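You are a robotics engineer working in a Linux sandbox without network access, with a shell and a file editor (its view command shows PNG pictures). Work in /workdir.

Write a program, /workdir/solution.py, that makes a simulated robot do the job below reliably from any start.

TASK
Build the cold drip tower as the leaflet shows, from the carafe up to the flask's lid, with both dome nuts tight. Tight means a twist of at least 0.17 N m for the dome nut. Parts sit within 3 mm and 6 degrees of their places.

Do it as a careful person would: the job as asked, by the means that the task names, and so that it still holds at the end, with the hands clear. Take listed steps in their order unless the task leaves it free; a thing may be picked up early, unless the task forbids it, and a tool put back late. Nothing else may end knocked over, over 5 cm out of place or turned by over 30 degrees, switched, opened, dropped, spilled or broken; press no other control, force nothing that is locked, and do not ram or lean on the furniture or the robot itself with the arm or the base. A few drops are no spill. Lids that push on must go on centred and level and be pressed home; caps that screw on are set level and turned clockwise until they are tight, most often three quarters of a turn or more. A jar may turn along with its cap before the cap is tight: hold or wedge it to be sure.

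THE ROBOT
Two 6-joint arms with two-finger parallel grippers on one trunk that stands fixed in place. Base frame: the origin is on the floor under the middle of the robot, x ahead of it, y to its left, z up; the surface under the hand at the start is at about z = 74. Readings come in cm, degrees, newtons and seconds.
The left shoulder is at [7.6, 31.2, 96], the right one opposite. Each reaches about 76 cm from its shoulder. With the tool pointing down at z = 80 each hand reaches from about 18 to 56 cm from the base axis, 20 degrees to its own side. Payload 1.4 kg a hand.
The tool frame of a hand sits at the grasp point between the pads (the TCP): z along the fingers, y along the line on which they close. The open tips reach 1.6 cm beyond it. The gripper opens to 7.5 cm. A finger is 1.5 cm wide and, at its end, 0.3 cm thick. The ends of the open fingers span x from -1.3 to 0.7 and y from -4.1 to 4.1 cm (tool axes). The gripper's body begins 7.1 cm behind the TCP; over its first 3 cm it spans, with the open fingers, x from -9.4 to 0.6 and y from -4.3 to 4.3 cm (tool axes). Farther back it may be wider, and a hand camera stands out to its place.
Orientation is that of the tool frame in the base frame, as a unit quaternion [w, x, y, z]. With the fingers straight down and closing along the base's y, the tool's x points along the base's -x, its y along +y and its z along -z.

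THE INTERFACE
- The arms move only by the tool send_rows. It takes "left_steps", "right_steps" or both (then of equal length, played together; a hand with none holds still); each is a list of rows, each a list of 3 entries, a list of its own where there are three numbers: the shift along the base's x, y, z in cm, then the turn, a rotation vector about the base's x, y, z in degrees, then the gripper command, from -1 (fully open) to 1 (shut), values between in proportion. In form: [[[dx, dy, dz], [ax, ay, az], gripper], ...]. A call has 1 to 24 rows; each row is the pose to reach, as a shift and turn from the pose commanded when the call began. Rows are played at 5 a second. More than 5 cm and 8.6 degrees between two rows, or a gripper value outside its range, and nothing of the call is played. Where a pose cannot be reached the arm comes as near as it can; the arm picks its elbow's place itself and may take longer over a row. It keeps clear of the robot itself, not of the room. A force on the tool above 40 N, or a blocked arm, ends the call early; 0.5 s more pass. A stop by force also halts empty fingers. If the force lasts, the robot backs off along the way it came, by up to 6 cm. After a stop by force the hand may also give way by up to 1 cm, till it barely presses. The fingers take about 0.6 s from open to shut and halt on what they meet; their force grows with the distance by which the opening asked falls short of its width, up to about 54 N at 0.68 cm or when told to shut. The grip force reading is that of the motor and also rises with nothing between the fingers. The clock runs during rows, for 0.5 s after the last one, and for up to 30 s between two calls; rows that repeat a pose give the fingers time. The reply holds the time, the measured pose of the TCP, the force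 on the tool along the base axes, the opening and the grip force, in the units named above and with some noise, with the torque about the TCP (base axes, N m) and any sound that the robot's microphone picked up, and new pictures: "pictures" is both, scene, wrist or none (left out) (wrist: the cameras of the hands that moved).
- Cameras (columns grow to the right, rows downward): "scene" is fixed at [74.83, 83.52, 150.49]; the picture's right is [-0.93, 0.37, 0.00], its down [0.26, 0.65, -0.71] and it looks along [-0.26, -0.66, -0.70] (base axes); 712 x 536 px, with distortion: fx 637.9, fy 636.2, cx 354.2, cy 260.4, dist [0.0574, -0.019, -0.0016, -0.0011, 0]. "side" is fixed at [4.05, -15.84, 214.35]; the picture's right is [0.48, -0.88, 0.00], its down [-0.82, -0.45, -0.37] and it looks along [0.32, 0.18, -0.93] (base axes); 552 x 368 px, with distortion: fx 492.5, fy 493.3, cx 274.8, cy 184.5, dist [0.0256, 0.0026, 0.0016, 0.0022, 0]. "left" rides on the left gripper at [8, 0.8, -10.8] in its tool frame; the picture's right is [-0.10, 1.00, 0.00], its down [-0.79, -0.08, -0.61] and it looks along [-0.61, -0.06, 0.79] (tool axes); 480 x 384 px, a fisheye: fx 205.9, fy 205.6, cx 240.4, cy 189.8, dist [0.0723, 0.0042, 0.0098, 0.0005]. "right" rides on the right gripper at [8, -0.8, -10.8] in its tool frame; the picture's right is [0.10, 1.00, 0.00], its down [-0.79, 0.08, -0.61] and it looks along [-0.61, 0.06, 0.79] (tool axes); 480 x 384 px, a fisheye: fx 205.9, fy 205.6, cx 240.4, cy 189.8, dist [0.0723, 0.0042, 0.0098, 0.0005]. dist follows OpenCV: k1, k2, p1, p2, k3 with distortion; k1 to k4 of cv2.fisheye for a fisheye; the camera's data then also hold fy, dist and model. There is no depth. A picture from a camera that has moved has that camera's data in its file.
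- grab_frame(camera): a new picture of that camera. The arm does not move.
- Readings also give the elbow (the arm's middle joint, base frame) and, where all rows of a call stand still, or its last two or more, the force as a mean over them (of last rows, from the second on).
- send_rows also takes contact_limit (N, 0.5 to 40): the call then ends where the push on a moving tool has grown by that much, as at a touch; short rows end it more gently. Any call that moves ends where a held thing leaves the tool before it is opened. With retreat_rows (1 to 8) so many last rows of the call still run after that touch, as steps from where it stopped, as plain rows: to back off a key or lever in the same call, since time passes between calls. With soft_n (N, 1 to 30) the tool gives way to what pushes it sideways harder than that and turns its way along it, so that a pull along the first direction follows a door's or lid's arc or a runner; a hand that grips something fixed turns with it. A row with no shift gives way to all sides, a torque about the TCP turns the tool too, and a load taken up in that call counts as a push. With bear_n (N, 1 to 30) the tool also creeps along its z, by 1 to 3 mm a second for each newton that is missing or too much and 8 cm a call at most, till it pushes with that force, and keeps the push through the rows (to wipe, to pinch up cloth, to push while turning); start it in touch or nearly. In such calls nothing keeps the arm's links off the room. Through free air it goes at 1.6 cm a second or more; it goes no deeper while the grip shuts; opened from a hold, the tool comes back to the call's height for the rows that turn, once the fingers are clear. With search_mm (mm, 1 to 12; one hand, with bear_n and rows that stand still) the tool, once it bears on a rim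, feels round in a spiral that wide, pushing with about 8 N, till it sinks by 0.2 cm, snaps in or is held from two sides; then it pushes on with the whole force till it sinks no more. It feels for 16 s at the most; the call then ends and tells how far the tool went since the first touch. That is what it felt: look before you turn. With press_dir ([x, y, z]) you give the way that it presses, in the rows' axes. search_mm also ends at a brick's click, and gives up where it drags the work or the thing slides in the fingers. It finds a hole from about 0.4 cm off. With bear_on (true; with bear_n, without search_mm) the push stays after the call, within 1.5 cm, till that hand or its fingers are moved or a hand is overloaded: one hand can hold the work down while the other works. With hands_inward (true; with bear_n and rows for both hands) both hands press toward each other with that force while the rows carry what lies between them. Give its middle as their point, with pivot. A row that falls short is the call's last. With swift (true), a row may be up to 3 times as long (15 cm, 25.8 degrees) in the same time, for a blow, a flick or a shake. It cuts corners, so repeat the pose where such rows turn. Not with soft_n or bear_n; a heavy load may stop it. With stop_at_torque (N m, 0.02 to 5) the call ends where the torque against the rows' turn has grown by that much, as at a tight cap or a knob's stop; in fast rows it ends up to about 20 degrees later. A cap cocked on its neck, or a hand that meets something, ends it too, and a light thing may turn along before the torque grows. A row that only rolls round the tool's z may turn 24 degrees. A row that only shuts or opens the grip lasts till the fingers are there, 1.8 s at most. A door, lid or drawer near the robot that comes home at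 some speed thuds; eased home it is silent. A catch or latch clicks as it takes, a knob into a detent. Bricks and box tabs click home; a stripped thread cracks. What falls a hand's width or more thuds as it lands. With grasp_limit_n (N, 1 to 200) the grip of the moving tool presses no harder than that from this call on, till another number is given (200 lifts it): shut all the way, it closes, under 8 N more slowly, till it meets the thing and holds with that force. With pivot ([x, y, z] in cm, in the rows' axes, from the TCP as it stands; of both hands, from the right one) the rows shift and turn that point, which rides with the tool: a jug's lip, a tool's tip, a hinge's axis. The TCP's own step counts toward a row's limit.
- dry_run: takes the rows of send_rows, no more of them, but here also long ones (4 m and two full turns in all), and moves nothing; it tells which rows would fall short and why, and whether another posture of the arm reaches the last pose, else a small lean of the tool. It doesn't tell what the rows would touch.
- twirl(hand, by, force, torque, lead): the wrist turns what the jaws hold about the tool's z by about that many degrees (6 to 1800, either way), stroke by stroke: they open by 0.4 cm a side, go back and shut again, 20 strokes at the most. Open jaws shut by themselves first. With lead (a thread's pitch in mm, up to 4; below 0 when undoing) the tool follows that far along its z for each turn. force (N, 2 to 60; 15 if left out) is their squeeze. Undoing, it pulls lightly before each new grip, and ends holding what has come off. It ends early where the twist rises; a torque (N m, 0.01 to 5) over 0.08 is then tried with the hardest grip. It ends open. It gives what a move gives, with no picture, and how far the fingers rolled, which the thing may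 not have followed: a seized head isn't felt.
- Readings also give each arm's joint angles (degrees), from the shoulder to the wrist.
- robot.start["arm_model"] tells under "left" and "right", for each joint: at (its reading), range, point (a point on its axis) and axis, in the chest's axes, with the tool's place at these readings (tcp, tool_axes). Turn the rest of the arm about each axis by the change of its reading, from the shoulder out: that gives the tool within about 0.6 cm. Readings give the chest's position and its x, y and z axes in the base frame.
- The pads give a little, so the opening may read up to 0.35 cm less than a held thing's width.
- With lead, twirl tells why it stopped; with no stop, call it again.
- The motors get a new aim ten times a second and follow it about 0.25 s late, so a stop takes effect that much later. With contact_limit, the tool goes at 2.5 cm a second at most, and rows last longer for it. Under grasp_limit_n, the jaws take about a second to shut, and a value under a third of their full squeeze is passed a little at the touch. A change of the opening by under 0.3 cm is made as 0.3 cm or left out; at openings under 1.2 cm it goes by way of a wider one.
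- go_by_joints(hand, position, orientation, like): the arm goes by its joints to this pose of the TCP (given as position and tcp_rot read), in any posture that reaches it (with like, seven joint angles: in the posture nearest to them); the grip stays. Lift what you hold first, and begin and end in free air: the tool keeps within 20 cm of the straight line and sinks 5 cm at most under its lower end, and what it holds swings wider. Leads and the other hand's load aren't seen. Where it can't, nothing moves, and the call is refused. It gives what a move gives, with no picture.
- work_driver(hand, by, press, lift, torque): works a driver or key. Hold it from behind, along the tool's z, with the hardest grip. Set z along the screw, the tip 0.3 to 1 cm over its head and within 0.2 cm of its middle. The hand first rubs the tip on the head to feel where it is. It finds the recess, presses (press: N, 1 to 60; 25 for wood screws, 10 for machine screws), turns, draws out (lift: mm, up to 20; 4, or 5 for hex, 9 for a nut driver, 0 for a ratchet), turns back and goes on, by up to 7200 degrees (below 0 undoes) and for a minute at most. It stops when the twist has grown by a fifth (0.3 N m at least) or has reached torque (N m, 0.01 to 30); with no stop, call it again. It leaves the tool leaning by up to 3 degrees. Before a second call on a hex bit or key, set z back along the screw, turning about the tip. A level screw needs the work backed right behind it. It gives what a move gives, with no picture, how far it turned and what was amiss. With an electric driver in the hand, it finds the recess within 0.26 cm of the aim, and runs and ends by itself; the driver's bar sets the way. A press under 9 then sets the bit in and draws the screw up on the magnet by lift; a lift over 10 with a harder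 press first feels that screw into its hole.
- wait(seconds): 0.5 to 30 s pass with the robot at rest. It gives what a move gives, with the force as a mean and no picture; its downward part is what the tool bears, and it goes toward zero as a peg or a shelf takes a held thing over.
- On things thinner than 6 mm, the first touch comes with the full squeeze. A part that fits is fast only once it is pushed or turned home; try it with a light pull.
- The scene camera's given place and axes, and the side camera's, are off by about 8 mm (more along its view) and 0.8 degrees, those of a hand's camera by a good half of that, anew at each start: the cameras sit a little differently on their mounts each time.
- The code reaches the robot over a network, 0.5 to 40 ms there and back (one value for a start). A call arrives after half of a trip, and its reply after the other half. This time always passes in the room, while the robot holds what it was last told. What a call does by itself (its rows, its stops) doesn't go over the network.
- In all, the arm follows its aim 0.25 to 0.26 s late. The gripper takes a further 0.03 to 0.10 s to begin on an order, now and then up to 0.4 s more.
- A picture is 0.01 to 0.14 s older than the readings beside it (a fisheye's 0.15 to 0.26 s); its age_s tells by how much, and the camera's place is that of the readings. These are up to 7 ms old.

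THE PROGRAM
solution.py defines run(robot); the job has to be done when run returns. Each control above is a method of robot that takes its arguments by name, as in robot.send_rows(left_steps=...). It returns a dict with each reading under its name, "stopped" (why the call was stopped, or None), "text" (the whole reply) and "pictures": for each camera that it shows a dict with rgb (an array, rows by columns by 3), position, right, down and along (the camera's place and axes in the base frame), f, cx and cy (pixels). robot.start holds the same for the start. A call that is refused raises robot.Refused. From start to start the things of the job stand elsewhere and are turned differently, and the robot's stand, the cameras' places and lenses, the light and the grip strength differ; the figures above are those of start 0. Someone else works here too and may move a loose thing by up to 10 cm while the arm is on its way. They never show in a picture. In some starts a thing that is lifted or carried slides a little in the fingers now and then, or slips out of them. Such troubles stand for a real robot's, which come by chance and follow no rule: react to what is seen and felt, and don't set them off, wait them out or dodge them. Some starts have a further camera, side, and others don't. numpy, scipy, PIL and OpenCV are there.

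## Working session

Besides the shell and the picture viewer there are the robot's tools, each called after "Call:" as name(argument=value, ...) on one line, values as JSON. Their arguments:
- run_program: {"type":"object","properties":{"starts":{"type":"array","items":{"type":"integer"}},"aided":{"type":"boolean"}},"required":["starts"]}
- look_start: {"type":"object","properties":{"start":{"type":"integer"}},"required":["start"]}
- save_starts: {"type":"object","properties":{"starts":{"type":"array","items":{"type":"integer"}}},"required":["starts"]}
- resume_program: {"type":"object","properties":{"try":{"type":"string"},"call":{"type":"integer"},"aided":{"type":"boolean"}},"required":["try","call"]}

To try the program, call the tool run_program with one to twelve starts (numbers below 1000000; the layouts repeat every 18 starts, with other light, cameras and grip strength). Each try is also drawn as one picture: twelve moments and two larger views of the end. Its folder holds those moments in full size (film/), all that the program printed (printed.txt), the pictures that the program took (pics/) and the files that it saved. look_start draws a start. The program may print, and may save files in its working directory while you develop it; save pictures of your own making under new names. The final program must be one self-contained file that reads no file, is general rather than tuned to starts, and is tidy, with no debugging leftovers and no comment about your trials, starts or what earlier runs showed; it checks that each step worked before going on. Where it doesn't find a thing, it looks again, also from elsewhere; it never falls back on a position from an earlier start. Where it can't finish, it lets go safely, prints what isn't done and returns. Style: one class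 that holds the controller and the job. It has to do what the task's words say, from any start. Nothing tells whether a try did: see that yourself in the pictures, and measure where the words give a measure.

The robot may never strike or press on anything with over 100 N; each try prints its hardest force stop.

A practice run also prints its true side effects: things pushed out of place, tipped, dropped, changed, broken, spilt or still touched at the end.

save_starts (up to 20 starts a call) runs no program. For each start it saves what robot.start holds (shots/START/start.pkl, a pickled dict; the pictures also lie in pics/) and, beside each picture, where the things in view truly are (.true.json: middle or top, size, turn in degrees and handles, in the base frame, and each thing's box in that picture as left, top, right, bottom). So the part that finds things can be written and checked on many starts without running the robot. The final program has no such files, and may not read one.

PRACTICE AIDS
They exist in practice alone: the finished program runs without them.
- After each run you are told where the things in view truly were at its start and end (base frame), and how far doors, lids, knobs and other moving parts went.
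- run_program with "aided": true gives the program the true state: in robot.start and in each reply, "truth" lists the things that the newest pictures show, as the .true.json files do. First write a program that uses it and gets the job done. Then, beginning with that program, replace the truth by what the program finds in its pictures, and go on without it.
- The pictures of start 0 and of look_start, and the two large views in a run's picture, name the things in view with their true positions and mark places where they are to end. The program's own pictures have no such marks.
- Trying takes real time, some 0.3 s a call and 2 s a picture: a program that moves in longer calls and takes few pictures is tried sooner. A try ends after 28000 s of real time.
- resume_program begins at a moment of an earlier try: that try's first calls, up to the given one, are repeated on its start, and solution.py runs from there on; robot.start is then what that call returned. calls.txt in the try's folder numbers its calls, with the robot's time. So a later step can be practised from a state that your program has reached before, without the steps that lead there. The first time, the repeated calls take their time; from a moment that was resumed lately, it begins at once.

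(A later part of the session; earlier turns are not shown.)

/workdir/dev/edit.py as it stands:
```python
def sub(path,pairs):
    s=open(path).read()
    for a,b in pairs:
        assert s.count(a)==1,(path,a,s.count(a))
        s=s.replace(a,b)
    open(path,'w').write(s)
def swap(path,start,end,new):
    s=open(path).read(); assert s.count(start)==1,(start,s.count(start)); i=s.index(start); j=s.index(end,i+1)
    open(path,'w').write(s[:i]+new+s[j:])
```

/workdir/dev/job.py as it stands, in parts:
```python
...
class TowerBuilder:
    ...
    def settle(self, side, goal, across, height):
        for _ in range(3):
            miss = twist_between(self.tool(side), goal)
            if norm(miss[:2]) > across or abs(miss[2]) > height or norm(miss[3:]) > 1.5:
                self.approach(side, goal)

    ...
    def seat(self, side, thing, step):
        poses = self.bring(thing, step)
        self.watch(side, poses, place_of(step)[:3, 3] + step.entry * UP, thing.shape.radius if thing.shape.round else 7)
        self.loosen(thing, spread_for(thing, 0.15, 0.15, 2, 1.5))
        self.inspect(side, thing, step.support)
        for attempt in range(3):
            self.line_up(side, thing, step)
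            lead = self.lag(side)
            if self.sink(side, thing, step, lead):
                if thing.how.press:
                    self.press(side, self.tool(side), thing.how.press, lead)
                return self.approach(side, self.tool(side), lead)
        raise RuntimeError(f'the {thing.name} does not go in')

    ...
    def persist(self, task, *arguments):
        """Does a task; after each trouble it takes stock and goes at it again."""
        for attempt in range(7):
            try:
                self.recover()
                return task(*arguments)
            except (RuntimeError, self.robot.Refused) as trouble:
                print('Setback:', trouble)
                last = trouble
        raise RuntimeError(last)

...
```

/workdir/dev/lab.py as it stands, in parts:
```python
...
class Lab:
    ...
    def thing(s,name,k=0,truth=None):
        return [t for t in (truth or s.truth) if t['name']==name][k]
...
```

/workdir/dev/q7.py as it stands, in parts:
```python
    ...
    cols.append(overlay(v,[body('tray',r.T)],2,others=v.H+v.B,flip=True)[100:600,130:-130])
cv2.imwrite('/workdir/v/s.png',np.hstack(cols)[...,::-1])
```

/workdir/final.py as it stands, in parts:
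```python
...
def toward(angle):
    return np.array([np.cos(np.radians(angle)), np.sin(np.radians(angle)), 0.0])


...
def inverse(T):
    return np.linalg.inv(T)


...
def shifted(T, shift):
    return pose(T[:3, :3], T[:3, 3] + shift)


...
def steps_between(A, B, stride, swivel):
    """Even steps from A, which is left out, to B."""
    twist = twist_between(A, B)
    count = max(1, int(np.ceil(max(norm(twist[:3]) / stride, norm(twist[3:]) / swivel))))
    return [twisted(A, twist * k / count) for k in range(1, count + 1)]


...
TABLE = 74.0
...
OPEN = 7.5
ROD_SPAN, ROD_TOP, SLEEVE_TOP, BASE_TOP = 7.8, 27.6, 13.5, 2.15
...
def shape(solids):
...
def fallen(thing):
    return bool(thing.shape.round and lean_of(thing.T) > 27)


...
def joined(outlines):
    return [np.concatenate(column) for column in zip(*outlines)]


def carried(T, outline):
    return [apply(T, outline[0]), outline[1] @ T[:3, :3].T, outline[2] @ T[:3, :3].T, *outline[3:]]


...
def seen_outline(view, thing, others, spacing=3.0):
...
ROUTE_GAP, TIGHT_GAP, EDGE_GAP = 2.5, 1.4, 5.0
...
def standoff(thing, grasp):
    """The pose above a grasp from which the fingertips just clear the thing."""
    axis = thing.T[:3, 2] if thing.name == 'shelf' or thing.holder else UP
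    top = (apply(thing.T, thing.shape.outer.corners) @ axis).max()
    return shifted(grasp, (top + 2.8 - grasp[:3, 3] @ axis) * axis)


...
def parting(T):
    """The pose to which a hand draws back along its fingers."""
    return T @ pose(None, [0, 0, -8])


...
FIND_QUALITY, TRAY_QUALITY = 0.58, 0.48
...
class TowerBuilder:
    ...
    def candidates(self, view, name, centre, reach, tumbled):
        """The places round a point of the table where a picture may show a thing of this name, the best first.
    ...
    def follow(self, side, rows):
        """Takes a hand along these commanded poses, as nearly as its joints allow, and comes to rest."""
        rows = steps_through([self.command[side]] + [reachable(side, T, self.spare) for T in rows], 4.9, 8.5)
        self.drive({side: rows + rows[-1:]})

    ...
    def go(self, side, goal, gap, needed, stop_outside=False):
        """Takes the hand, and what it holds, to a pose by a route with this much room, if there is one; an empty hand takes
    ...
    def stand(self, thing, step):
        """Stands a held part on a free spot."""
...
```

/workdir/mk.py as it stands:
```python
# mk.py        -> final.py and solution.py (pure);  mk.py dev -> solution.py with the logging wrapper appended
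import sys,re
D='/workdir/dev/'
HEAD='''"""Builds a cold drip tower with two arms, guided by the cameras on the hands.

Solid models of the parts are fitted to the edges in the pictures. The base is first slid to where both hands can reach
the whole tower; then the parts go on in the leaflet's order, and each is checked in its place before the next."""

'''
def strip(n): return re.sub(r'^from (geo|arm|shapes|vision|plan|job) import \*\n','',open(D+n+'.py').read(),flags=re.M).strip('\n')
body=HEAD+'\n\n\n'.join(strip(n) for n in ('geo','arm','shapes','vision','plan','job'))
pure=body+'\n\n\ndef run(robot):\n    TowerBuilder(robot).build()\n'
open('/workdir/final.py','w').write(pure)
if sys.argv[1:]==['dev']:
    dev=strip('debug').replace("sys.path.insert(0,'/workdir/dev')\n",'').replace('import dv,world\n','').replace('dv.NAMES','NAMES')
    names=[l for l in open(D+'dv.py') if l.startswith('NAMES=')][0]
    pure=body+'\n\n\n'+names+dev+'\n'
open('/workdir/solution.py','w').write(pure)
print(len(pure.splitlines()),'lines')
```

```bash
cd /workdir/dev; python3 - <<'EOF'
from edit import *
sub('job.py',[("""        for attempt in range(3):
            self.line_up""","""        for _ in range(3):
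            self.line_up"""),("""        for attempt in range(7):""","""        for _ in range(7):""")])
EOF
cd ..; python3 mk.py; awk 'length>140 {print FILENAME": "FNR": "$0}' dev/{plan,job,vision,shapes}.py
```

```text
2676 lines
dev/plan.py: 195:                   along=along, depth=None, inside=slack < 0, released=min(OPEN, width + slack), opened=min(OPEN, width + (2.2 if slack > 0 else slack)))
dev/plan.py: 282:         return [varied(handling(width, heights, tilts, how.squeeze, how.entry, rise=3.0), press=how.press, depth=depth) for depth in (1.2, 0.7, 0.3)]
dev/plan.py: 458:                      giver: [(option.grasp, option.how.width), (option.grasp, option.how.released), (parting(option.grasp), option.how.released)]}
dev/plan.py: 489:     """The hand, its pose with the shut fingertips in a shelf's hole, and the pull that draws the hole nearer, between the ribs or beside them."""
dev/job.py: 330:             free += [np.linalg.norm((cells - middle_of(thing))[:, :2], axis=1) > thing.shape.radius for thing in self.things if thing.shape.round]
dev/job.py: 347:         options = [b for b in options if not (fallen(b.thing) and any(overlap(a.thing, b.thing) and a.quality > b.quality - 0.15 for a in upright))]
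dev/job.py: 352:         options = {name: [option for option in self.candidates(view, name, centre, reach, tumbled) if option.quality > least] for name in set(names)}
dev/job.py: 453:         self.follow(side, steps_between(self.command[side], centre, 0.5, 3) + [shifted(centre, r * toward(70 * k)) for k, r in enumerate(swell)])
dev/job.py: 529:         """Looks down on a part of the table, or a thing there, from above all that may stand there unseen, and past the robot's own stand."""
dev/job.py: 634:         if not any(self.go(taker, parting(standoff(thing, thing.T @ meeting.grasp)), how.opened, needed) for needed in (ROUTE_GAP, TIGHT_GAP)):
dev/job.py: 1042:             return joined([carried(inverse(T) @ thing.T, seen_outline(view, thing, others + [other for other in built if other is not thing], 4.5))
dev/job.py: 1204:         spacers = [option.thing for option in self.candidates(view, 'spacer', centre, 22, False) if option.quality > FIND_QUALITY] if k else []
dev/vision.py: 303:             if solid.opaque and solid.kind != 'band' and len(points) > 3 and (thing.shape.round or points[:, 2].max() > TABLE + BASE_TOP + 0.3):
dev/vision.py: 335:         if all(norm(apply(T, shape.middle) - apply(other, shape.middle)) > 2.5 * step or T[:3, 2] @ other[:3, 2] < 0.7 for _, other, _ in best):
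```

```bash
cd /workdir/dev; cp ../final.py /tmp/before.py; python3 - <<'EOF'
from edit import *
sub('plan.py',[
("released=min(OPEN, width + slack), opened=","released=min(OPEN, width + slack),\n                  opened="),
("press=how.press, depth=depth) for depth in","press=how.press, depth=depth)\n                for depth in"),
("(option.grasp, option.how.released), (parting(option.grasp)","(option.grasp, option.how.released),\n                             (parting(option.grasp)"),
("and the pull that draws the hole nearer, between the ribs or beside them.","and the pull that draws it nearer, clear of the ribs."),
])
sub('job.py',[
("> thing.shape.radius for thing in self.things if thing.shape.round]","> thing.shape.radius\n                     for thing in self.things if thing.shape.round]"),
("options = [b for b in options if not (fallen(b.thing)","options = [b for b in options\n                   if not (fallen(b.thing)"),
("if option.quality > least] for name in set(names)}","if option.quality > least]\n                   for name in set(names)}"),
("""        self.follow(side, steps_between(self.command[side], centre, 0.5, 3) + [shifted(centre, r * toward(70 * k)) for k, r in enumerate(swell)])""",
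"""        circle = [shifted(centre, r * toward(70 * k)) for k, r in enumerate(swell)]
        self.follow(side, steps_between(self.command[side], centre, 0.5, 3) + circle)"""),
("from above all that may stand there unseen, and past the robot's own stand.","from above all that may stand there and past the robot's stand."),
("""        if not any(self.go(taker, parting(standoff(thing, thing.T @ meeting.grasp)), how.opened, needed) for needed in (ROUTE_GAP, TIGHT_GAP)):""",
"""        waiting = parting(standoff(thing, thing.T @ meeting.grasp))
        if not any(self.go(taker, waiting, how.opened, needed) for needed in (ROUTE_GAP, TIGHT_GAP)):"""),
("""            return joined([carried(inverse(T) @ thing.T, seen_outline(view, thing, others + [other for other in built if other is not thing], 4.5))
""","""            return joined([carried(inverse(T) @ thing.T, seen_outline(view, thing, others + [t for t in built if t is not thing], 4.5))
"""),
("""        spacers = [option.thing for option in self.candidates(view, 'spacer', centre, 22, False) if option.quality > FIND_QUALITY] if k else []
""","""        options = self.candidates(view, 'spacer', centre, 22, False) if k else []
        spacers = [option.thing for option in options if option.quality > FIND_QUALITY]
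"""),
])
sub('vision.py',[
("if solid.opaque and solid.kind != 'band' and len(points) > 3 and (thing.shape.round or points[:, 2].max() > TABLE + BASE_TOP + 0.3):",
 "if (solid.opaque and solid.kind != 'band' and len(points) > 3\n                    and (thing.shape.round or points[:, 2].max() > TABLE + BASE_TOP + 0.3)):"),
("T[:3, 2] @ other[:3, 2] < 0.7 for _, other, _ in best):","T[:3, 2] @ other[:3, 2] < 0.7\n               for _, other, _ in best):"),
])
EOF
cd ..; python3 mk.py; python3 -c "import solution; print('ok')"; diff /tmp/before.py final.py | grep -c '^>' ; awk 'length>140' final.py | wc -l; cmp final.py solution.py; cp final.py dev/final_060.py
```

```text
2687 lines
ok
25
0
```

Call:
run_program(starts=[1000,1001,1002,1003,1004,1005,1006,1007,1008,1009,1010,1011])

```text
start 1000: the program ran to its end; ended at 1108 s after 772 calls; force stops 0; side effects: none; picture: runs/060_start1000/film.png
truly, at the start (base frame, cm): drip tower base middle [46.7, 10.6, 87.8], turned 175.0 degrees; small carafe middle [58.0, 44.0, 78.7], turned -89.0 degrees; drip collar middle [50.8, 46.4, 75.5], turned -72.0 degrees; tower shelf middle [65.3, -28.5, 75.8], turned 65.0 degrees; tower shelf middle [51.5, -23.8, 76.2], turned -90.0 degrees; spacer tube middle [44.3, -13.8, 79.6], turned -90.0 degrees; spacer tube middle [44.3, -33.8, 79.6], turned -90.0 degrees; grounds beaker middle [58.2, 35.5, 78.0], turned -89.0 degrees; stem filter middle [48.7, 35.3, 76.7], turned -89.0 degrees; spreader dish middle [48.9, 26.8, 75.2], turned -89.0 degrees; drip valve middle [42.8, -23.8, 76.4], turned -90.0 degrees; flask seal middle [39.1, 39.6, 75.5], turned -89.0 degrees; water flask middle [58.4, 27.0, 79.1], turned -89.0 degrees; flask lid middle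 [39.3, 30.6, 75.9], turned -89.0 degrees; dome nut middle [38.6, -16.3, 75.6], turned 90.0 degrees; dome nut middle [38.6, -31.3, 75.6], turned 90.0 degrees
truly, at the end (base frame, cm): drip tower base middle [39.4, 4.1, 87.8], turned 93.0 degrees; small carafe middle [39.4, 4.1, 79.9], turned -86.0 degrees; drip collar middle [39.5, 4.0, 84.4], turned -84.0 degrees; tower shelf middle [39.5, 4.2, 99.8], turned 92.0 degrees; tower shelf middle [39.5, 4.1, 88.1], turned -87.0 degrees; spacer tube middle [39.8, -3.7, 93.9], turned -70.0 degrees; spacer tube middle [39.1, 12.0, 93.9], turned -31.0 degrees; grounds beaker middle [39.6, 4.1, 91.1], turned -57.0 degrees; stem filter middle [39.7, 4.0, 91.4], turned -109.0 degrees; spreader dish middle [39.7, 4.1, 94.9], turned -92.0 degrees; drip valve middle [39.5, 4.1, 100.2], turned -62.0 degrees; flask seal middle [39.4, 4.1, 101.9], turned -142.0 degrees; water flask middle [39.5, 4.1, 105.9], turned -117.0 degrees; flask lid middle [39.5, 4.1, 111.5], turned -105.0 degrees; dome nut middle [39.1, 11.9, 101.6], turned 62.0 degrees; dome nut middle [39.8, -3.7, 101.6], turned 107.0 degrees
The tower is built.

start 1001: the program ran to its end; ended at 1466 s after 959 calls; force stops 0; side effects: none; picture: runs/060_start1001/film.png
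truly, at the start (base frame, cm): drip tower base middle [49.3, 2.0, 87.8], turned 13.0 degrees; small carafe middle [58.5, 41.9, 78.7], turned -89.0 degrees; drip collar middle [47.4, 40.9, 75.5], turned -45.0 degrees; tower shelf middle [50.5, -14.0, 75.4], turned 176.0 degrees; tower shelf middle [51.7, -29.9, 76.2], turned -96.0 degrees; spacer tube middle [45.5, -19.2, 79.6], turned -96.0 degrees; spacer tube middle [43.5, -39.1, 79.6], turned -96.0 degrees; grounds beaker middle [58.7, 33.4, 78.0], turned -89.0 degrees; stem filter middle [49.2, 33.2, 76.7], turned -89.0 degrees; spreader dish middle [49.4, 24.7, 75.2], turned -89.0 degrees; drip valve middle [43.0, -29.0, 76.4], turned -96.0 degrees; flask seal middle [39.6, 37.5, 75.5], turned -89.0 degrees; water flask middle [58.9, 24.9, 79.1], turned -89.0 degrees; flask lid middle [39.8, 28.5, 75.9], turned -89.0 degrees; dome nut middle [39.6, -21.2, 75.6], turned 84.0 degrees; dome nut middle [38.1, -36.1, 75.6], turned 84.0 degrees
truly, at the end (base frame, cm): drip tower base middle [44.8, 4.8, 87.8], turned 6.0 degrees; small carafe middle [44.9, 4.9, 79.9], turned -155.0 degrees; drip collar middle [44.9, 4.8, 84.4], turned -126.0 degrees; tower shelf middle [44.7, 4.9, 99.8], turned 6.0 degrees; tower shelf middle [44.9, 4.9, 88.1], turned 6.0 degrees; spacer tube middle [52.6, 5.7, 93.9], turned -67.0 degrees; spacer tube middle [37.1, 4.1, 93.9], turned -39.0 degrees; grounds beaker middle [45.0, 4.8, 91.1], turned -140.0 degrees; stem filter middle [44.9, 4.9, 91.4], turned -131.0 degrees; spreader dish middle [45.0, 4.8, 94.9], turned 171.0 degrees; drip valve middle [44.8, 4.9, 100.2], turned -57.0 degrees; flask seal middle [44.7, 4.9, 101.9], turned -132.0 degrees; water flask middle [44.7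, 4.8, 105.9], turned -110.0 degrees; flask lid middle [44.8, 4.8, 111.5], turned -115.0 degrees; dome nut middle [52.6, 5.7, 101.6], turned 90.0 degrees; dome nut middle [37.1, 4.0, 101.6], turned 115.0 degrees
The tower is built.

start 1002: the program ran to its end; ended at 1251 s after 853 calls; force stops 0; side effects: none; picture: runs/060_start1002/film.png
truly, at the start (base frame, cm): drip tower base middle [39.5, 4.7, 87.8], turned -124.0 degrees; small carafe middle [48.8, 44.7, 78.7], turned -90.0 degrees; drip collar middle [39.3, 44.7, 75.5], turned -90.0 degrees; tower shelf middle [52.9, -29.0, 76.0], turned -77.0 degrees; tower shelf middle [41.5, -23.8, 76.2], turned -90.0 degrees; spacer tube middle [34.3, -13.8, 79.6], turned -90.0 degrees; spacer tube middle [34.3, -33.8, 79.6], turned -90.0 degrees; grounds beaker middle [48.8, 36.2, 78.0], turned -90.0 degrees; stem filter middle [39.3, 36.2, 76.7], turned -90.0 degrees; spreader dish middle [39.3, 27.7, 75.2], turned -90.0 degrees; drip valve middle [32.8, -23.8, 76.4], turned -90.0 degrees; flask seal middle [29.8, 40.7, 75.5], turned -90.0 degrees; water flask middle [48.8, 27.7, 79.1], turned -90.0 degrees; flask lid middle [29.8, 31.7, 75.9], turned -90.0 degrees; dome nut middle [28.6, -16.3, 75.6], turned 90.0 degrees; dome nut middle [28.6, -31.3, 75.6], turned 90.0 degrees
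truly, at the end (base frame, cm): drip tower base middle [38.0, 1.7, 87.8], turned -177.0 degrees; small carafe middle [38.0, 1.8, 79.9], turned -164.0 degrees; drip collar middle [38.0, 1.7, 84.4], turned -168.0 degrees; tower shelf middle [38.1, 1.8, 99.8], turned -177.0 degrees; tower shelf middle [38.0, 1.8, 88.1], turned 3.0 degrees; spacer tube middle [45.8, 2.1, 93.9], turned -102.0 degrees; spacer tube middle [30.3, 1.3, 93.9], turned 12.0 degrees; grounds beaker middle [38.0, 1.7, 91.1], turned -148.0 degrees; stem filter middle [38.0, 1.6, 91.4], turned -156.0 degrees; spreader dish middle [38.0, 1.7, 94.9], turned 169.0 degrees; drip valve middle [38.1, 1.7, 100.2], turned -102.0 degrees; flask seal middle [38.1, 1.7, 101.9], turned 149.0 degrees; water flask middle [38.1, 1.7, 105.9], turned -130.0 degrees; flask lid middle [38.2, 1.7, 111.5], turned 149.0 degrees; dome nut middle [45.8, 2.2, 101.6], turned 92.0 degrees; dome nut middle [30.3, 1.3, 101.6], turned 33.0 degrees
Setback: stopped in row 6 (left hand): the held thing left the tool; the commanded pose is now the measured one
Setback: the fingers have slid off the nut
Setback: the fingers have slid off the nut
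The tower is built.

start 1003: the program ran to its end; ended at 1300 s after 873 calls; force stops 0; side effects: none; picture: runs/060_start1003/film.png
truly, at the start (base frame, cm): drip tower base middle [50.9, 12.1, 87.8], turned 92.0 degrees; small carafe middle [61.7, 49.7, 78.7], turned -91.0 degrees; drip collar middle [52.2, 49.9, 75.5], turned -91.0 degrees; tower shelf middle [70.3, -3.0, 75.7], turned 64.0 degrees; tower shelf middle [56.2, -22.4, 76.1], turned -109.0 degrees; spacer tube middle [49.1, -7.3, 79.6], turned -93.0 degrees; spacer tube middle [48.2, -27.3, 79.6], turned -93.0 degrees; grounds beaker middle [61.6, 41.2, 78.0], turned -91.0 degrees; stem filter middle [52.1, 41.4, 76.7], turned -91.0 degrees; spreader dish middle [51.9, 32.9, 75.2], turned -91.0 degrees; drip valve middle [47.1, -17.2, 76.4], turned -93.0 degrees; flask seal middle [42.7, 46.1, 75.5], turned -91.0 degrees; water flask middle [61.4, 32.7, 79.1], turned -91.0 degrees; flask lid middle [42.5, 37.1, 75.9], turned -91.0 degrees; dome nut middle [43.3, -9.5, 75.6], turned 87.0 degrees; dome nut middle [42.6, -24.5, 75.6], turned 87.0 degrees
truly, at the end (base frame, cm): drip tower base middle [44.7, 8.6, 87.8], turned 91.0 degrees; small carafe middle [44.8, 8.6, 79.9], turned -80.0 degrees; drip collar middle [44.9, 8.5, 84.4], turned -99.0 degrees; tower shelf middle [44.7, 8.6, 99.8], turned 90.0 degrees; tower shelf middle [44.7, 8.6, 88.1], turned -90.0 degrees; spacer tube middle [44.7, 16.3, 93.9], turned -129.0 degrees; spacer tube middle [44.8, 0.7, 93.9], turned -60.0 degrees; grounds beaker middle [44.8, 8.6, 91.1], turned -65.0 degrees; stem filter middle [44.8, 8.6, 91.4], turned -123.0 degrees; spreader dish middle [44.8, 8.6, 94.9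], turned -106.0 degrees; drip valve middle [44.7, 8.6, 100.2], turned -64.0 degrees; flask seal middle [44.7, 8.6, 101.9], turned -143.0 degrees; water flask middle [44.7, 8.6, 105.9], turned -120.0 degrees; flask lid middle [44.7, 8.6, 111.5], turned -132.0 degrees; dome nut middle [44.6, 16.4, 101.6], turned 80.0 degrees; dome nut middle [44.8, 0.8, 101.6], turned 52.0 degrees
Setback: stopped in row 5 (right hand): the held thing left the tool; the commanded pose is now the measured one
The tower is built.

start 1004: the program ran to its end; ended at 1204 s after 820 calls; force stops 0; side effects: none; picture: runs/060_start1004/film.png
truly, at the start (base frame, cm): drip tower base middle [35.1, 12.2, 87.8], turned 151.0 degrees; small carafe middle [42.9, 52.1, 78.7], turned -87.0 degrees; drip collar middle [35.5, 51.0, 75.5], turned 103.0 degrees; tower shelf middle [37.5, -3.6, 75.4], turned 0.0 degrees; tower shelf middle [36.5, -18.8, 76.2], turned -90.0 degrees; spacer tube middle [29.3, -8.8, 79.6], turned -90.0 degrees; spacer tube middle [29.3, -28.8, 79.6], turned -90.0 degrees; grounds beaker middle [43.3, 43.6, 78.0], turned -87.0 degrees; stem filter middle [33.8, 43.2, 76.7], turned -87.0 degrees; spreader dish middle [34.2, 34.7, 75.2], turned -87.0 degrees; drip valve middle [27.8, -18.8, 76.4], turned -90.0 degrees; flask seal middle [24.1, 47.2, 75.5], turned -87.0 degrees; water flask middle [43.7, 35.1, 79.1], turned -87.0 degrees; flask lid middle [24.6, 38.2, 75.9], turned -87.0 degrees; dome nut middle [23.6, -11.3, 75.6], turned 90.0 degrees; dome nut middle [23.6, -26.3, 75.6], turned 90.0 degrees
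truly, at the end (base frame, cm): drip tower base middle [35.1, 12.2, 87.8], turned 152.0 degrees; small carafe middle [35.1, 12.3, 79.9], turned 159.0 degrees; drip collar middle [35.1, 12.2, 84.4], turned 15.0 degrees; tower shelf middle [35.2, 12.2, 99.8], turned -28.0 degrees; tower shelf middle [35.2, 12.2, 88.1], turned -28.0 degrees; spacer tube middle [28.3, 16.0, 93.9], turned -116.0 degrees; spacer tube middle [42.0, 8.6, 93.9], turned 10.0 degrees; grounds beaker middle [35.1, 12.1, 91.1], turned -159.0 degrees; stem filter middle [35.1, 12.1, 91.4], turned 160.0 degrees; spreader dish middle [35.1, 12.1, 94.9], turned 126.0 degrees; drip valve middle [35.2, 12.2, 100.2], turned -123.0 degrees; flask seal middle [35.2, 12.2, 101.9], turned 135.0 degrees; water flask middle [35.2, 12.2, 105.9], turned -120.0 degrees; flask lid middle [35.1, 12.3, 111.5], turned 143.0 degrees; dome nut middle [28.3, 15.9, 101.6], turned 118.0 degrees; dome nut middle [42.0, 8.5, 101.6], turned 15.0 degrees
The tower is built.

start 1005: the program ran to its end; ended at 1184 s after 821 calls; force stops 0; side effects: none; picture: runs/060_start1005/film.png
truly, at the start (base frame, cm): drip tower base middle [36.7, 11.8, 87.8], turned 177.0 degrees; small carafe middle [43.3, 50.0, 78.7], turned -93.0 degrees; drip collar middle [35.8, 50.1, 75.5], turned -29.0 degrees; tower shelf middle [47.3, -22.7, 76.1], turned -116.0 degrees; tower shelf middle [36.3, -19.0, 76.2], turned -91.0 degrees; spacer tube middle [29.3, -8.8, 79.6], turned -91.0 degrees; spacer tube middle [28.9, -28.8, 79.6], turned -91.0 degrees; grounds beaker middle [42.9, 41.5, 78.0], turned -93.0 degrees; stem filter middle [33.4, 42.0, 76.7], turned -93.0 degrees; spreader dish middle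 [32.9, 33.5, 75.2], turned -93.0 degrees; drip valve middle [27.6, -18.8, 76.4], turned -91.0 degrees; flask seal middle [24.1, 47.0, 75.5], turned -93.0 degrees; water flask middle [42.4, 33.0, 79.1], turned -93.0 degrees; flask lid middle [23.7, 38.0, 75.9], turned -93.0 degrees; dome nut middle [23.6, -11.2, 75.6], turned 89.0 degrees; dome nut middle [23.3, -26.2, 75.6], turned 89.0 degrees
truly, at the end (base frame, cm): drip tower base middle [36.7, 11.9, 87.8], turned 177.0 degrees; small carafe middle [36.6, 12.0, 79.9], turned -168.0 degrees; drip collar middle [36.7, 12.0, 84.4], turned -92.0 degrees; tower shelf middle [36.6, 11.9, 99.8], turned -3.0 degrees; tower shelf middle [36.6, 11.9, 88.1], turned -3.0 degrees; spacer tube middle [44.5, 11.5, 93.9], turned -60.0 degrees; spacer tube middle [28.9, 12.3, 93.9], turned 30.0 degrees; grounds beaker middle [36.7, 11.9, 91.1], turned -149.0 degrees; stem filter middle [36.7, 12.0, 91.4], turned -93.0 degrees; spreader dish middle [36.7, 11.9, 94.9], turned 136.0 degrees; drip valve middle [36.7, 11.9, 100.2], turned -127.0 degrees; flask seal middle [36.7, 11.9, 102.0], turned 118.0 degrees; water flask middle [36.7, 11.9, 106.0], turned -130.0 degrees; flask lid middle [36.5, 12.0, 111.6], turned 139.0 degrees; dome nut middle [44.5, 11.5, 101.6], turned 132.0 degrees; dome nut middle [28.9, 12.4, 101.6], turned 35.0 degrees
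Setback: the filter is not where it was
The tower is built.

start 1006: the program ran to its end; ended at 1285 s after 902 calls; force stops 0; side effects: none; picture: runs/060_start1006/film.png
truly, at the start (base frame, cm): drip tower base middle [39.9, 7.9, 87.8], turned 133.0 degrees; small carafe middle [42.9, 48.2, 78.7], turned 108.0 degrees; drip collar middle [33.4, 46.6, 75.5], turned -87.0 degrees; tower shelf middle [47.1, -17.1, 76.1], turned 85.0 degrees; tower shelf middle [38.1, -26.4, 76.0], turned 87.0 degrees; spacer tube middle [28.2, -14.0, 79.6], turned -92.0 degrees; spacer tube middle [27.6, -34.0, 79.6], turned -92.0 degrees; grounds beaker middle [43.3, 38.6, 78.0], turned -87.0 degrees; stem filter middle [33.8, 38.1, 76.7], turned -87.0 degrees; spreader dish middle [34.2, 29.7, 75.2], turned -87.0 degrees; drip valve middle [26.4, -24.0, 76.4], turned -92.0 degrees; flask seal middle [24.1, 42.2, 75.5], turned -87.0 degrees; water flask middle [43.7, 30.1, 79.1], turned -87.0 degrees; flask lid middle [24.6, 33.2, 75.9], turned -87.0 degrees; dome nut middle [22.4, -16.4, 75.6], turned 88.0 degrees; dome nut middle [22.0, -31.4, 75.6], turned 88.0 degrees
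truly, at the end (base frame, cm): drip tower base middle [39.9, 7.9, 87.8], turned 133.0 degrees; small carafe middle [39.9, 7.9, 79.9], turned 150.0 degrees; drip collar middle [40.0, 7.9, 84.4], turned -47.0 degrees; tower shelf middle [39.9, 7.9, 99.8], turned 133.0 degrees; tower shelf middle [39.9, 7.9, 88.1], turned 133.0 degrees; spacer tube middle [34.5, 13.6, 93.9], turned -120.0 degrees; spacer tube middle [45.2, 2.2, 93.9], turned 20.0 degrees; grounds beaker middle [39.8, 7.8, 91.1], turned -21.0 degrees; stem filter middle [40.0, 7.8, 91.4], turned -106.0 degrees; spreader dish middle [39.9, 7.7, 94.9], turned -78.0 degrees; drip valve middle [39.9, 7.9, 100.2], turned -128.0 degrees; flask seal middle [39.9, 7.9, 101.9], turned 151.0 degrees; water flask middle [39.9, 8.0, 105.9], turned -119.0 degrees; flask lid middle [39.9, 7.9, 111.5], turned 156.0 degrees; dome nut middle [45.2, 2.2, 101.6], turned -155.0 degrees; dome nut middle [34.5, 13.6, 101.6], turned -44.0 degrees
The tower is built.

start 1007: the program ran to its end; ended at 1220 s after 841 calls; force stops 0; side effects: none; picture: runs/060_start1007/film.png
truly, at the start (base frame, cm): drip tower base middle [58.4, -4.0, 87.8], turned 32.0 degrees; small carafe middle [61.9, 34.7, 78.7], turned -89.0 degrees; drip collar middle [54.7, 33.3, 75.5], turned 15.0 degrees; tower shelf middle [65.7, -32.2, 76.2], turned -111.0 degrees; tower shelf middle [55.0, -33.2, 76.2], turned -93.0 degrees; spacer tube middle [48.3, -22.9, 79.6], turned -93.0 degrees; spacer tube middle [47.4, -42.9, 79.6], turned -93.0 degrees; grounds beaker middle [62.1, 26.2, 78.0], turned -89.0 degrees; stem filter middle [52.6, 26.0, 76.7], turned -89.0 degrees; spreader dish middle [52.7, 17.5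, 75.2], turned -89.0 degrees; drip valve middle [46.4, -32.8, 76.4], turned -93.0 degrees; flask seal middle [43.0, 30.4, 75.5], turned -89.0 degrees; water flask middle [62.2, 17.7, 79.1], turned -89.0 degrees; flask lid middle [43.1, 21.4, 75.9], turned -89.0 degrees; dome nut middle [42.5, -25.2, 75.6], turned 87.0 degrees; dome nut middle [41.8, -40.2, 75.6], turned 87.0 degrees
truly, at the end (base frame, cm): drip tower base middle [44.1, -1.7, 87.8], turned 84.0 degrees; small carafe middle [44.1, -1.7, 79.9], turned -86.0 degrees; drip collar middle [44.2, -1.7, 84.4], turned 17.0 degrees; tower shelf middle [44.2, -1.7, 99.8], turned -96.0 degrees; tower shelf middle [44.2, -1.8, 88.1], turned -96.0 degrees; spacer tube middle [45.0, 6.1, 93.9], turned -61.0 degrees; spacer tube middle [43.4, -9.4, 93.9], turned -43.0 degrees; grounds beaker middle [44.2, -1.8, 91.1], turned -72.0 degrees; stem filter middle [44.2, -1.8, 91.4], turned -103.0 degrees; spreader dish middle [44.3, -1.8, 94.9], turned -117.0 degrees; drip valve middle [44.1, -1.7, 100.2], turned -48.0 degrees; flask seal middle [44.1, -1.7, 101.9], turned -133.0 degrees; water flask middle [44.0, -1.7, 105.9], turned -119.0 degrees; flask lid middle [44.1, -1.7, 111.5], turned -96.0 degrees; dome nut middle [43.4, -9.5, 101.6], turned 77.0 degrees; dome nut middle [44.9, 6.1, 101.6], turned 64.0 degrees
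Setback: stopped in row 4 (right hand): the held thing left the tool; the commanded pose is now the measured one
The tower is built.

start 1008: the program ran to its end; ended at 1314 s after 882 calls; force stops 0; side effects: none; picture: runs/060_start1008/film.png
truly, at the start (base frame, cm): drip tower base middle [52.6, 10.1, 87.8], turned -18.0 degrees; small carafe middle [56.6, 52.0, 78.7], turned -83.0 degrees; drip collar middle [48.2, 51.8, 75.5], turned 81.0 degrees; tower shelf middle [60.3, -12.4, 76.1], turned 69.0 degrees; tower shelf middle [49.7, -18.9, 76.2], turned -89.0 degrees; spacer tube middle [42.2, -9.0, 79.6], turned -89.0 degrees; spacer tube middle [42.7, -29.0, 79.6], turned -89.0 degrees; grounds beaker middle [57.6, 43.6, 78.0], turned -83.0 degrees; stem filter middle [48.2, 42.4, 76.7], turned -83.0 degrees; spreader dish middle [49.2, 34.0, 75.2], turned -83.0 degrees; drip valve middle [41.0, -19.1, 76.4], turned -89.0 degrees; flask seal middle [38.2, 45.8, 75.5], turned -83.0 degrees; water flask middle [58.6, 35.1, 79.1], turned -83.0 degrees; flask lid middle [39.3, 36.8, 75.9], turned -83.0 degrees; dome nut middle [36.6, -11.7, 75.6], turned 91.0 degrees; dome nut middle [37.0, -26.7, 75.6], turned 91.0 degrees
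truly, at the end (base frame, cm): drip tower base middle [39.7, 5.6, 87.8], turned -86.0 degrees; small carafe middle [39.7, 5.5, 79.9], turned -81.0 degrees; drip collar middle [39.8, 5.5, 84.4], turned 93.0 degrees; tower shelf middle [39.7, 5.6, 99.8], turned 94.0 degrees; tower shelf middle [39.8, 5.6, 88.1], turned -86.0 degrees; spacer tube middle [39.2, 13.3, 93.9], turned -94.0 degrees; spacer tube middle [40.2, -2.2, 93.9], turned -49.0 degrees; grounds beaker middle [39.9, 5.6, 91.1], turned -61.0 degrees; stem filter middle [40.0, 5.6, 91.4], turned -120.0 degrees; spreader dish middle [39.9, 5.6, 94.9], turned -95.0 degrees; drip valve middle [39.6, 5.6, 100.2], turned -66.0 degrees; flask seal middle [39.6, 5.6, 101.9], turned -139.0 degrees; water flask middle [39.6, 5.6, 105.9], turned -119.0 degrees; flask lid middle [39.6, 5.6, 111.5], turned -131.0 degrees; dome nut middle [39.2, 13.3, 101.6], turned 76.0 degrees; dome nut middle [40.2, -2.2, 101.6], turned 102.0 degrees
Setback: stopped in row 6 (right hand): the held thing left the tool; the commanded pose is now the measured one
The tower is built.

start 1009: the program ran to its end; ended at 1220 s after 825 calls; force stops 0; side effects: none; picture: runs/060_start1009/film.png
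truly, at the start (base frame, cm): drip tower base middle [44.9, 5.9, 87.8], turned -33.0 degrees; small carafe middle [52.7, 45.9, 78.7], turned -94.0 degrees; drip collar middle [43.2, 46.5, 75.5], turned -94.0 degrees; tower shelf middle [57.0, -20.6, 76.1], turned -80.0 degrees; tower shelf middle [46.1, -24.0, 76.2], turned -91.0 degrees; spacer tube middle [39.0, -14.0, 79.6], turned -91.0 degrees; spacer tube middle [38.8, -34.0, 79.6], turned -91.0 degrees; grounds beaker middle [52.1, 37.5, 78.0], turned -94.0 degrees; stem filter middle [45.0, 39.1, 76.7], turned -112.0 degrees; spreader dish middle [42.1, 29.6, 75.2], turned -94.0 degrees; drip valve middle [37.4, -24.0, 76.4], turned -91.0 degrees; flask seal middle [33.4, 43.1, 75.5], turned -94.0 degrees; water flask middle [51.6, 29.0, 79.1], turned -94.0 degrees; flask lid middle [32.9, 34.1, 75.9], turned -94.0 degrees; dome nut middle [33.3, -16.4, 75.6], turned 89.0 degrees; dome nut middle [33.2, -31.4, 75.6], turned 89.0 degrees
truly, at the end (base frame, cm): drip tower base middle [38.2, 6.0, 87.8], turned 1.0 degrees; small carafe middle [38.2, 6.0, 79.9], turned -167.0 degrees; drip collar middle [38.3, 6.0, 84.4], turned -127.0 degrees; tower shelf middle [38.1, 6.0, 99.8], turned 0.0 degrees; tower shelf middle [38.1, 5.9, 88.1], turned 1.0 degrees; spacer tube middle [45.9, 6.0, 93.9], turned -85.0 degrees; spacer tube middle [30.3, 5.9, 93.9], turned -20.0 degrees; grounds beaker middle [38.1, 5.9, 91.1], turned -141.0 degrees; stem filter middle [38.2, 5.8, 91.4], turned 168.0 degrees; spreader dish middle [38.1, 5.8, 94.9], turned 178.0 degrees; drip valve middle [38.1, 6.0, 100.2], turned -50.0 degrees; flask seal middle [38.1, 6.0, 101.9], turned -170.0 degrees; water flask middle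 [38.1, 5.9, 105.9], turned -125.0 degrees; flask lid middle [38.1, 5.8, 111.5], turned 174.0 degrees; dome nut middle [46.0, 6.1, 101.6], turned 90.0 degrees; dome nut middle [30.4, 5.9, 101.6], turned 89.0 degrees
Setback: stopped in row 6 (left hand): the held thing left the tool; the commanded pose is now the measured one
The tower is built.

start 1010: the program ran to its end; ended at 579 s after 341 calls; force stops 0; side effects: tower tube0 is still touched; picture: runs/060_start1010/film.png
truly, at the start (base frame, cm): drip tower base middle [38.2, 8.0, 87.8], turned -140.0 degrees; small carafe middle [43.7, 44.9, 78.7], turned -95.0 degrees; drip collar middle [34.2, 45.8, 75.5], turned -95.0 degrees; tower shelf middle [48.9, -17.4, 76.1], turned -111.0 degrees; tower shelf middle [35.4, -20.7, 76.2], turned 82.0 degrees; spacer tube middle [29.6, -13.9, 79.6], turned -94.0 degrees; spacer tube middle [28.3, -33.8, 79.6], turned -94.0 degrees; grounds beaker middle [43.0, 36.5, 78.0], turned -95.0 degrees; stem filter middle [32.3, 39.0, 76.7], turned 59.0 degrees; spreader dish middle [32.8, 28.8, 75.2], turned -95.0 degrees; drip valve middle [27.5, -23.7, 76.4], turned -94.0 degrees; flask seal middle [24.4, 42.6, 75.5], turned -95.0 degrees; water flask middle [42.2, 28.0, 79.1], turned -95.0 degrees; flask lid middle [23.6, 33.6, 75.9], turned -95.0 degrees; dome nut middle [23.8, -16.0, 75.6], turned 86.0 degrees; dome nut middle [22.8, -31.0, 75.6], turned 86.0 degrees
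truly, at the end (base frame, cm): drip tower base middle [38.6, 4.1, 87.8], turned -167.0 degrees; small carafe middle [38.6, 4.0, 79.9], turned -159.0 degrees; drip collar middle [38.6, 4.0, 84.4], turned -145.0 degrees; tower shelf middle [48.9, -17.4, 76.1], turned -111.0 degrees; tower shelf middle [38.5, 4.2, 88.1], turned 13.0 degrees; spacer tube middle [28.6, -26.8, 98.5], turned 171.0 degrees; spacer tube middle [28.3, -33.8, 79.6], turned -94.0 degrees; grounds beaker middle [38.5, 4.2, 91.1], turned -127.0 degrees; stem filter middle [38.6, 4.1, 91.4], turned -40.0 degrees; spreader dish middle [38.6, 4.2, 94.9], turned -134.0 degrees; drip valve middle [27.5, -23.7, 76.4], turned -94.0 degrees; flask seal middle [24.4, 42.6, 75.5], turned -95.0 degrees; water flask middle [42.2, 28.0, 79.1], turned -95.0 degrees; flask lid middle [23.6, 33.6, 75.9], turned -95.0 degrees; dome nut middle [23.8, -16.0, 75.6], turned 86.0 degrees; dome nut middle [22.8, -31.0, 75.6], turned 86.0 degrees
Setback: the carafe is not where it was
Setback: the spacer has turned in the fingers
Setback: the right hand finds no free way
Setback: the right hand finds no free way
Setback: the right hand finds no free way
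Setback: the right hand finds no free way
Setback: the right hand finds no free way
Setback: the right hand finds no free way
Stopped: the right hand finds no free way. Not done: spacer, spacer, shelf, nut, nut, valve, seal, flask, lid
Withdrawing the right hand: the right hand finds no free way

start 1011: the program ran to its end; ended at 1126 s after 759 calls; force stops 0; side effects: tower funnel broken; picture: runs/060_start1011/film.png
truly, at the start (base frame, cm): drip tower base middle [62.8, 3.7, 87.8], turned 0.0 degrees; small carafe middle [62.7, 40.1, 78.7], turned -89.0 degrees; drip collar middle [53.2, 39.8, 75.5], turned -89.0 degrees; tower shelf middle [67.8, -36.5, 76.0], turned 93.0 degrees; tower shelf middle [55.2, -29.1, 76.2], turned -90.0 degrees; spacer tube middle [48.0, -19.1, 79.6], turned -90.0 degrees; spacer tube middle [48.0, -39.1, 79.6], turned -90.0 degrees; grounds beaker middle [62.9, 31.6, 78.0], turned -89.0 degrees; stem filter middle [54.1, 30.1, 76.7], turned 95.0 degrees; spreader dish middle [53.6, 22.8, 75.2], turned -89.0 degrees; drip valve middle [46.5, -29.1, 76.4], turned -90.0 degrees; flask seal middle [43.8, 35.6, 75.5], turned -89.0 degrees; water flask middle [63.1, 23.1, 79.1], turned -89.0 degrees; flask lid middle [44.0, 26.6, 75.9], turned -89.0 degrees; dome nut middle [42.3, -21.6, 75.6], turned 90.0 degrees; dome nut middle [42.3, -36.6, 75.6], turned 90.0 degrees
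truly, at the end (base frame, cm): drip tower base middle [44.0, 1.1, 87.8], turned 86.0 degrees; small carafe middle [47.9, -2.2, 79.0], turned -133.0 degrees; drip collar middle [-845.0, 240.0, -5998.9], turned -106.0 degrees; tower shelf middle [44.0, 1.1, 99.8], turned 86.0 degrees; tower shelf middle [44.1, 1.1, 88.1], turned -94.0 degrees; spacer tube middle [43.4, -6.7, 93.9], turned -73.0 degrees; spacer tube middle [44.5, 8.9, 93.9], turned -24.0 degrees; grounds beaker middle [44.1, 1.1, 91.1], turned -60.0 degrees; stem filter middle [44.0, 1.0, 91.4], turned 70.0 degrees; spreader dish middle [44.2, 1.0, 94.9], turned -110.0 degrees; drip valve middle [44.1, 1.1, 100.2], turned -49.0 degrees; flask seal middle [44.1, 1.1, 101.9], turned -135.0 degrees; water flask middle [44.1, 1.0, 105.9], turned -121.0 degrees; flask lid middle [44.2, 1.1, 111.5], turned -120.0 degrees; dome nut middle [44.5, 8.9, 101.6], turned 83.0 degrees; dome nut middle [43.5, -6.7, 101.6], turned 104.0 degrees
The tower is built.
```

```bash
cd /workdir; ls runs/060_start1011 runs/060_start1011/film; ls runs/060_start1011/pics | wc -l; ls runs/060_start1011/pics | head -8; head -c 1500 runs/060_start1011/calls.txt
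```

```text
runs/060_start1011:
calls.txt
film
film.png
pics
printed.txt
solution.py

runs/060_start1011/film:
00_0s.png
01_49s.png
02_92s.png
03_131s.png
04_182s.png
05_254s.png
06_391s.png
07_539s.png
08_706s.png
09_826s.png
10_969s.png
11_1126s.png
616
000_left.json
000_left.png
000_right.json
000_right.png
000_scene.json
000_scene.png
000_side.json
000_side.png
1 1.6 s send_rows
2 4.9 s send_rows
3 4.9 s grab_frame
4 8.2 s grab_frame
5 10.8 s send_rows
6 10.9 s grab_frame
7 17.4 s send_rows
8 17.4 s grab_frame
9 22.9 s send_rows
10 23.0 s grab_frame
11 25.3 s send_rows
12 25.3 s grab_frame
13 36.2 s send_rows
14 41.0 s send_rows
15 41.1 s grab_frame
16 42.8 s send_rows
17 42.8 s grab_frame
18 44.8 s send_rows
19 44.8 s grab_frame
20 46.1 s send_rows
21 46.1 s grab_frame
22 47.5 s send_rows
23 49.1 s send_rows
24 50.6 s send_rows
25 56.0 s send_rows
26 59.2 s send_rows
27 60.4 s send_rows
28 61.9 s send_rows
29 63.7 s send_rows
30 65.0 s send_rows
31 66.2 s send_rows
32 69.4 s send_rows
33 69.4 s grab_frame
34 78.2 s send_rows
35 78.2 s grab_frame
36 79.4 s send_rows
37 81.1 s send_rows
38 81.1 s grab_frame
39 82.7 s send_rows
40 84.7 s send_rows
41 85.6 s send_rows
42 87.3 s send_rows
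43 87.4 s grab_frame
44 91.9 s send_rows
45 97.8 s send_rows
46 99.5 s send_rows
47 104.5 s send_rows
48 104.5 s grab_frame
49 104.9 s grab_frame
50 107.2 s send_rows
51 107.3 s grab_frame
52 107.6 s grab_frame
53 108.7 s send_rows
54 108.7 s grab_frame
55 109.0 s grab_frame
56 110.2 s send_rows
57 110.2 s grab_frame
58 110.5 s grab_frame
59 112.1 s send_rows
60 112.1 s grab_frame
61 112.5 s grab_frame
62 113.6 s send_rows
63 114.5 s send_rows
64 116.5 s send_rows
65 116.5 s grab_frame
66 116.8 s grab_frame
67 118.7 s send_rows
68 123.4 s send_rows
69 123.5 s grab_frame
70 124.7 s send_rows
71 125.8 s send_rows
72 125.8 s grab_frame
73 127.3 s send_row
```

View /workdir/runs/060_start1011/film.png

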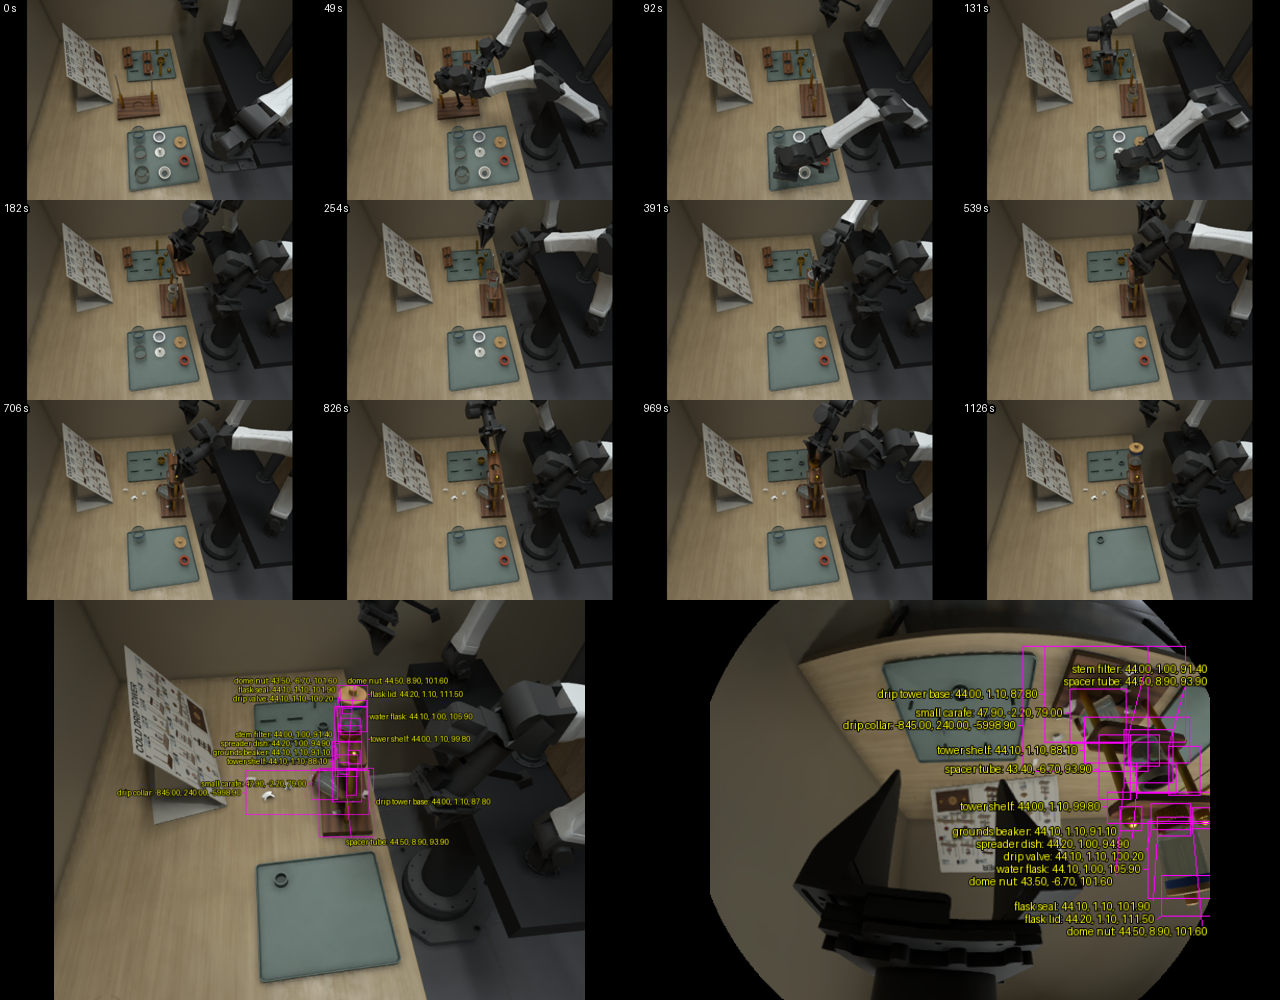

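```bash
cd /workdir/runs/060_start1011; ls pics | sed -n '9,14p'; cat pics/$(ls pics | sed -n '9p'); echo; awk '$2>500 && $2<720' calls.txt | awk '{printf "%s:%s%s ", $1,$2,($4=="grab_frame"?"g":"")}'; ls pics/*.png | wc -l; grep -c grab calls.txt
```

```text
003_left.json
003_left.png
004_right.json
004_right.png
007_left.json
007_left.png
{"position": [21.86, 31.26, 113.02], "right": [0.297, 0.9543, 0.0356], "down": [0.4718, -0.1791, 0.8633], "along": [0.8301, -0.2395, -0.5034], "f": 205.9, "cx": 240.4, "cy": 189.8, "fy": 205.6, "dist": [0.0723, 0.0042, 0.0098, 0.0005], "model": "fisheye", "age_s": 0.185}
371:501.7 372:501.8g 373:502.1g 374:503.3 375:504.2 376:506.6 377:506.6g 378:506.9g 379:511.9 380:517.2 381:517.2g 382:518.5 383:518.5g 384:519.8 385:520.7 386:523.3 387:524.2 388:526.0 389:526.0g 390:533.1 391:533.8 392:537.3 393:537.4g 394:537.8g 395:539.4 396:539.4g 397:539.7g 398:540.9 399:540.9g 400:541.2g 401:542.8 402:542.9g 403:543.2g 404:544.4 405:547.6 406:549.8 407:553.5 408:553.5g 409:554.7 410:560.1 411:563.8 412:563.9g 413:565.0 414:570.2 415:574.0 416:574.0g 417:575.1 418:580.3 419:584.0 420:584.1g 421:585.3 422:590.4 423:594.2 424:594.2g 425:595.4 426:600.5 427:604.3 428:604.3g 429:605.5 430:610.6 431:614.4 432:614.4g 433:615.6 434:621.3 435:625.0 436:625.0g 437:626.2 438:631.4 439:635.1 440:635.2g 441:640.5 442:644.3 443:644.3g 444:645.5 445:650.7 446:654.4 447:654.5g 448:655.6 449:657.6 450:659.2 451:660.8 452:662.5 453:666.3 454:666.3g 455:667.5 456:669.5 457:671.0 458:672.5 459:674.3 460:678.1 461:678.1g 462:679.2 463:680.2 464:682.1 465:683.7 466:685.2 467:687.0 468:690.8 469:690.8g 470:692.0 471:693.9 472:695.5 473:697.0 474:698.8 475:702.5 476:702.6g 477:703.7 478:705.9 479:707.4 480:709.0 481:710.7 482:714.5 483:714.5g 484:715.6 485:717.6 486:719.2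 308
304
```

```bash
cd /workdir; cat > dev/pp.py <<'EOF'
# pp.py RUN cols scale n1 n2 ... (or a-b) : contact sheet of a run's pics (by call number)
import sys,glob,cv2,numpy as np,os
run,cols,sc=sys.argv[1],int(sys.argv[2]),float(sys.argv[3]); fs=sorted(glob.glob(f'/workdir/runs/{run}/pics/*.png')); out=[]
for a in sys.argv[4:]:
    lo,hi=(map(int,a.split('-')) if '-' in a else (int(a),int(a)))
    for f in fs:
        n=int(os.path.basename(f).split('_')[0])
        if lo<=n<=hi:
            im=cv2.imread(f); im=np.clip(255*(im/255.)**0.65*1.2,0,255).astype(np.uint8); im=cv2.resize(im,(int(480*sc),int(384*sc)),interpolation=cv2.INTER_AREA if sc<1 else cv2.INTER_CUBIC)
            cv2.putText(im,os.path.basename(f)[:-4],(4,14),0,0.45,(0,255,255),1); out.append(im)
out+=[out[0]*0]*(-len(out)%cols)
cv2.imwrite('/workdir/v/s.png',np.vstack([np.hstack(out[i:i+cols]) for i in range(0,len(out),cols)]))
EOF
python3 dev/pp.py 060_start1011 4 0.75 400-470
```

```text
(no output)
```

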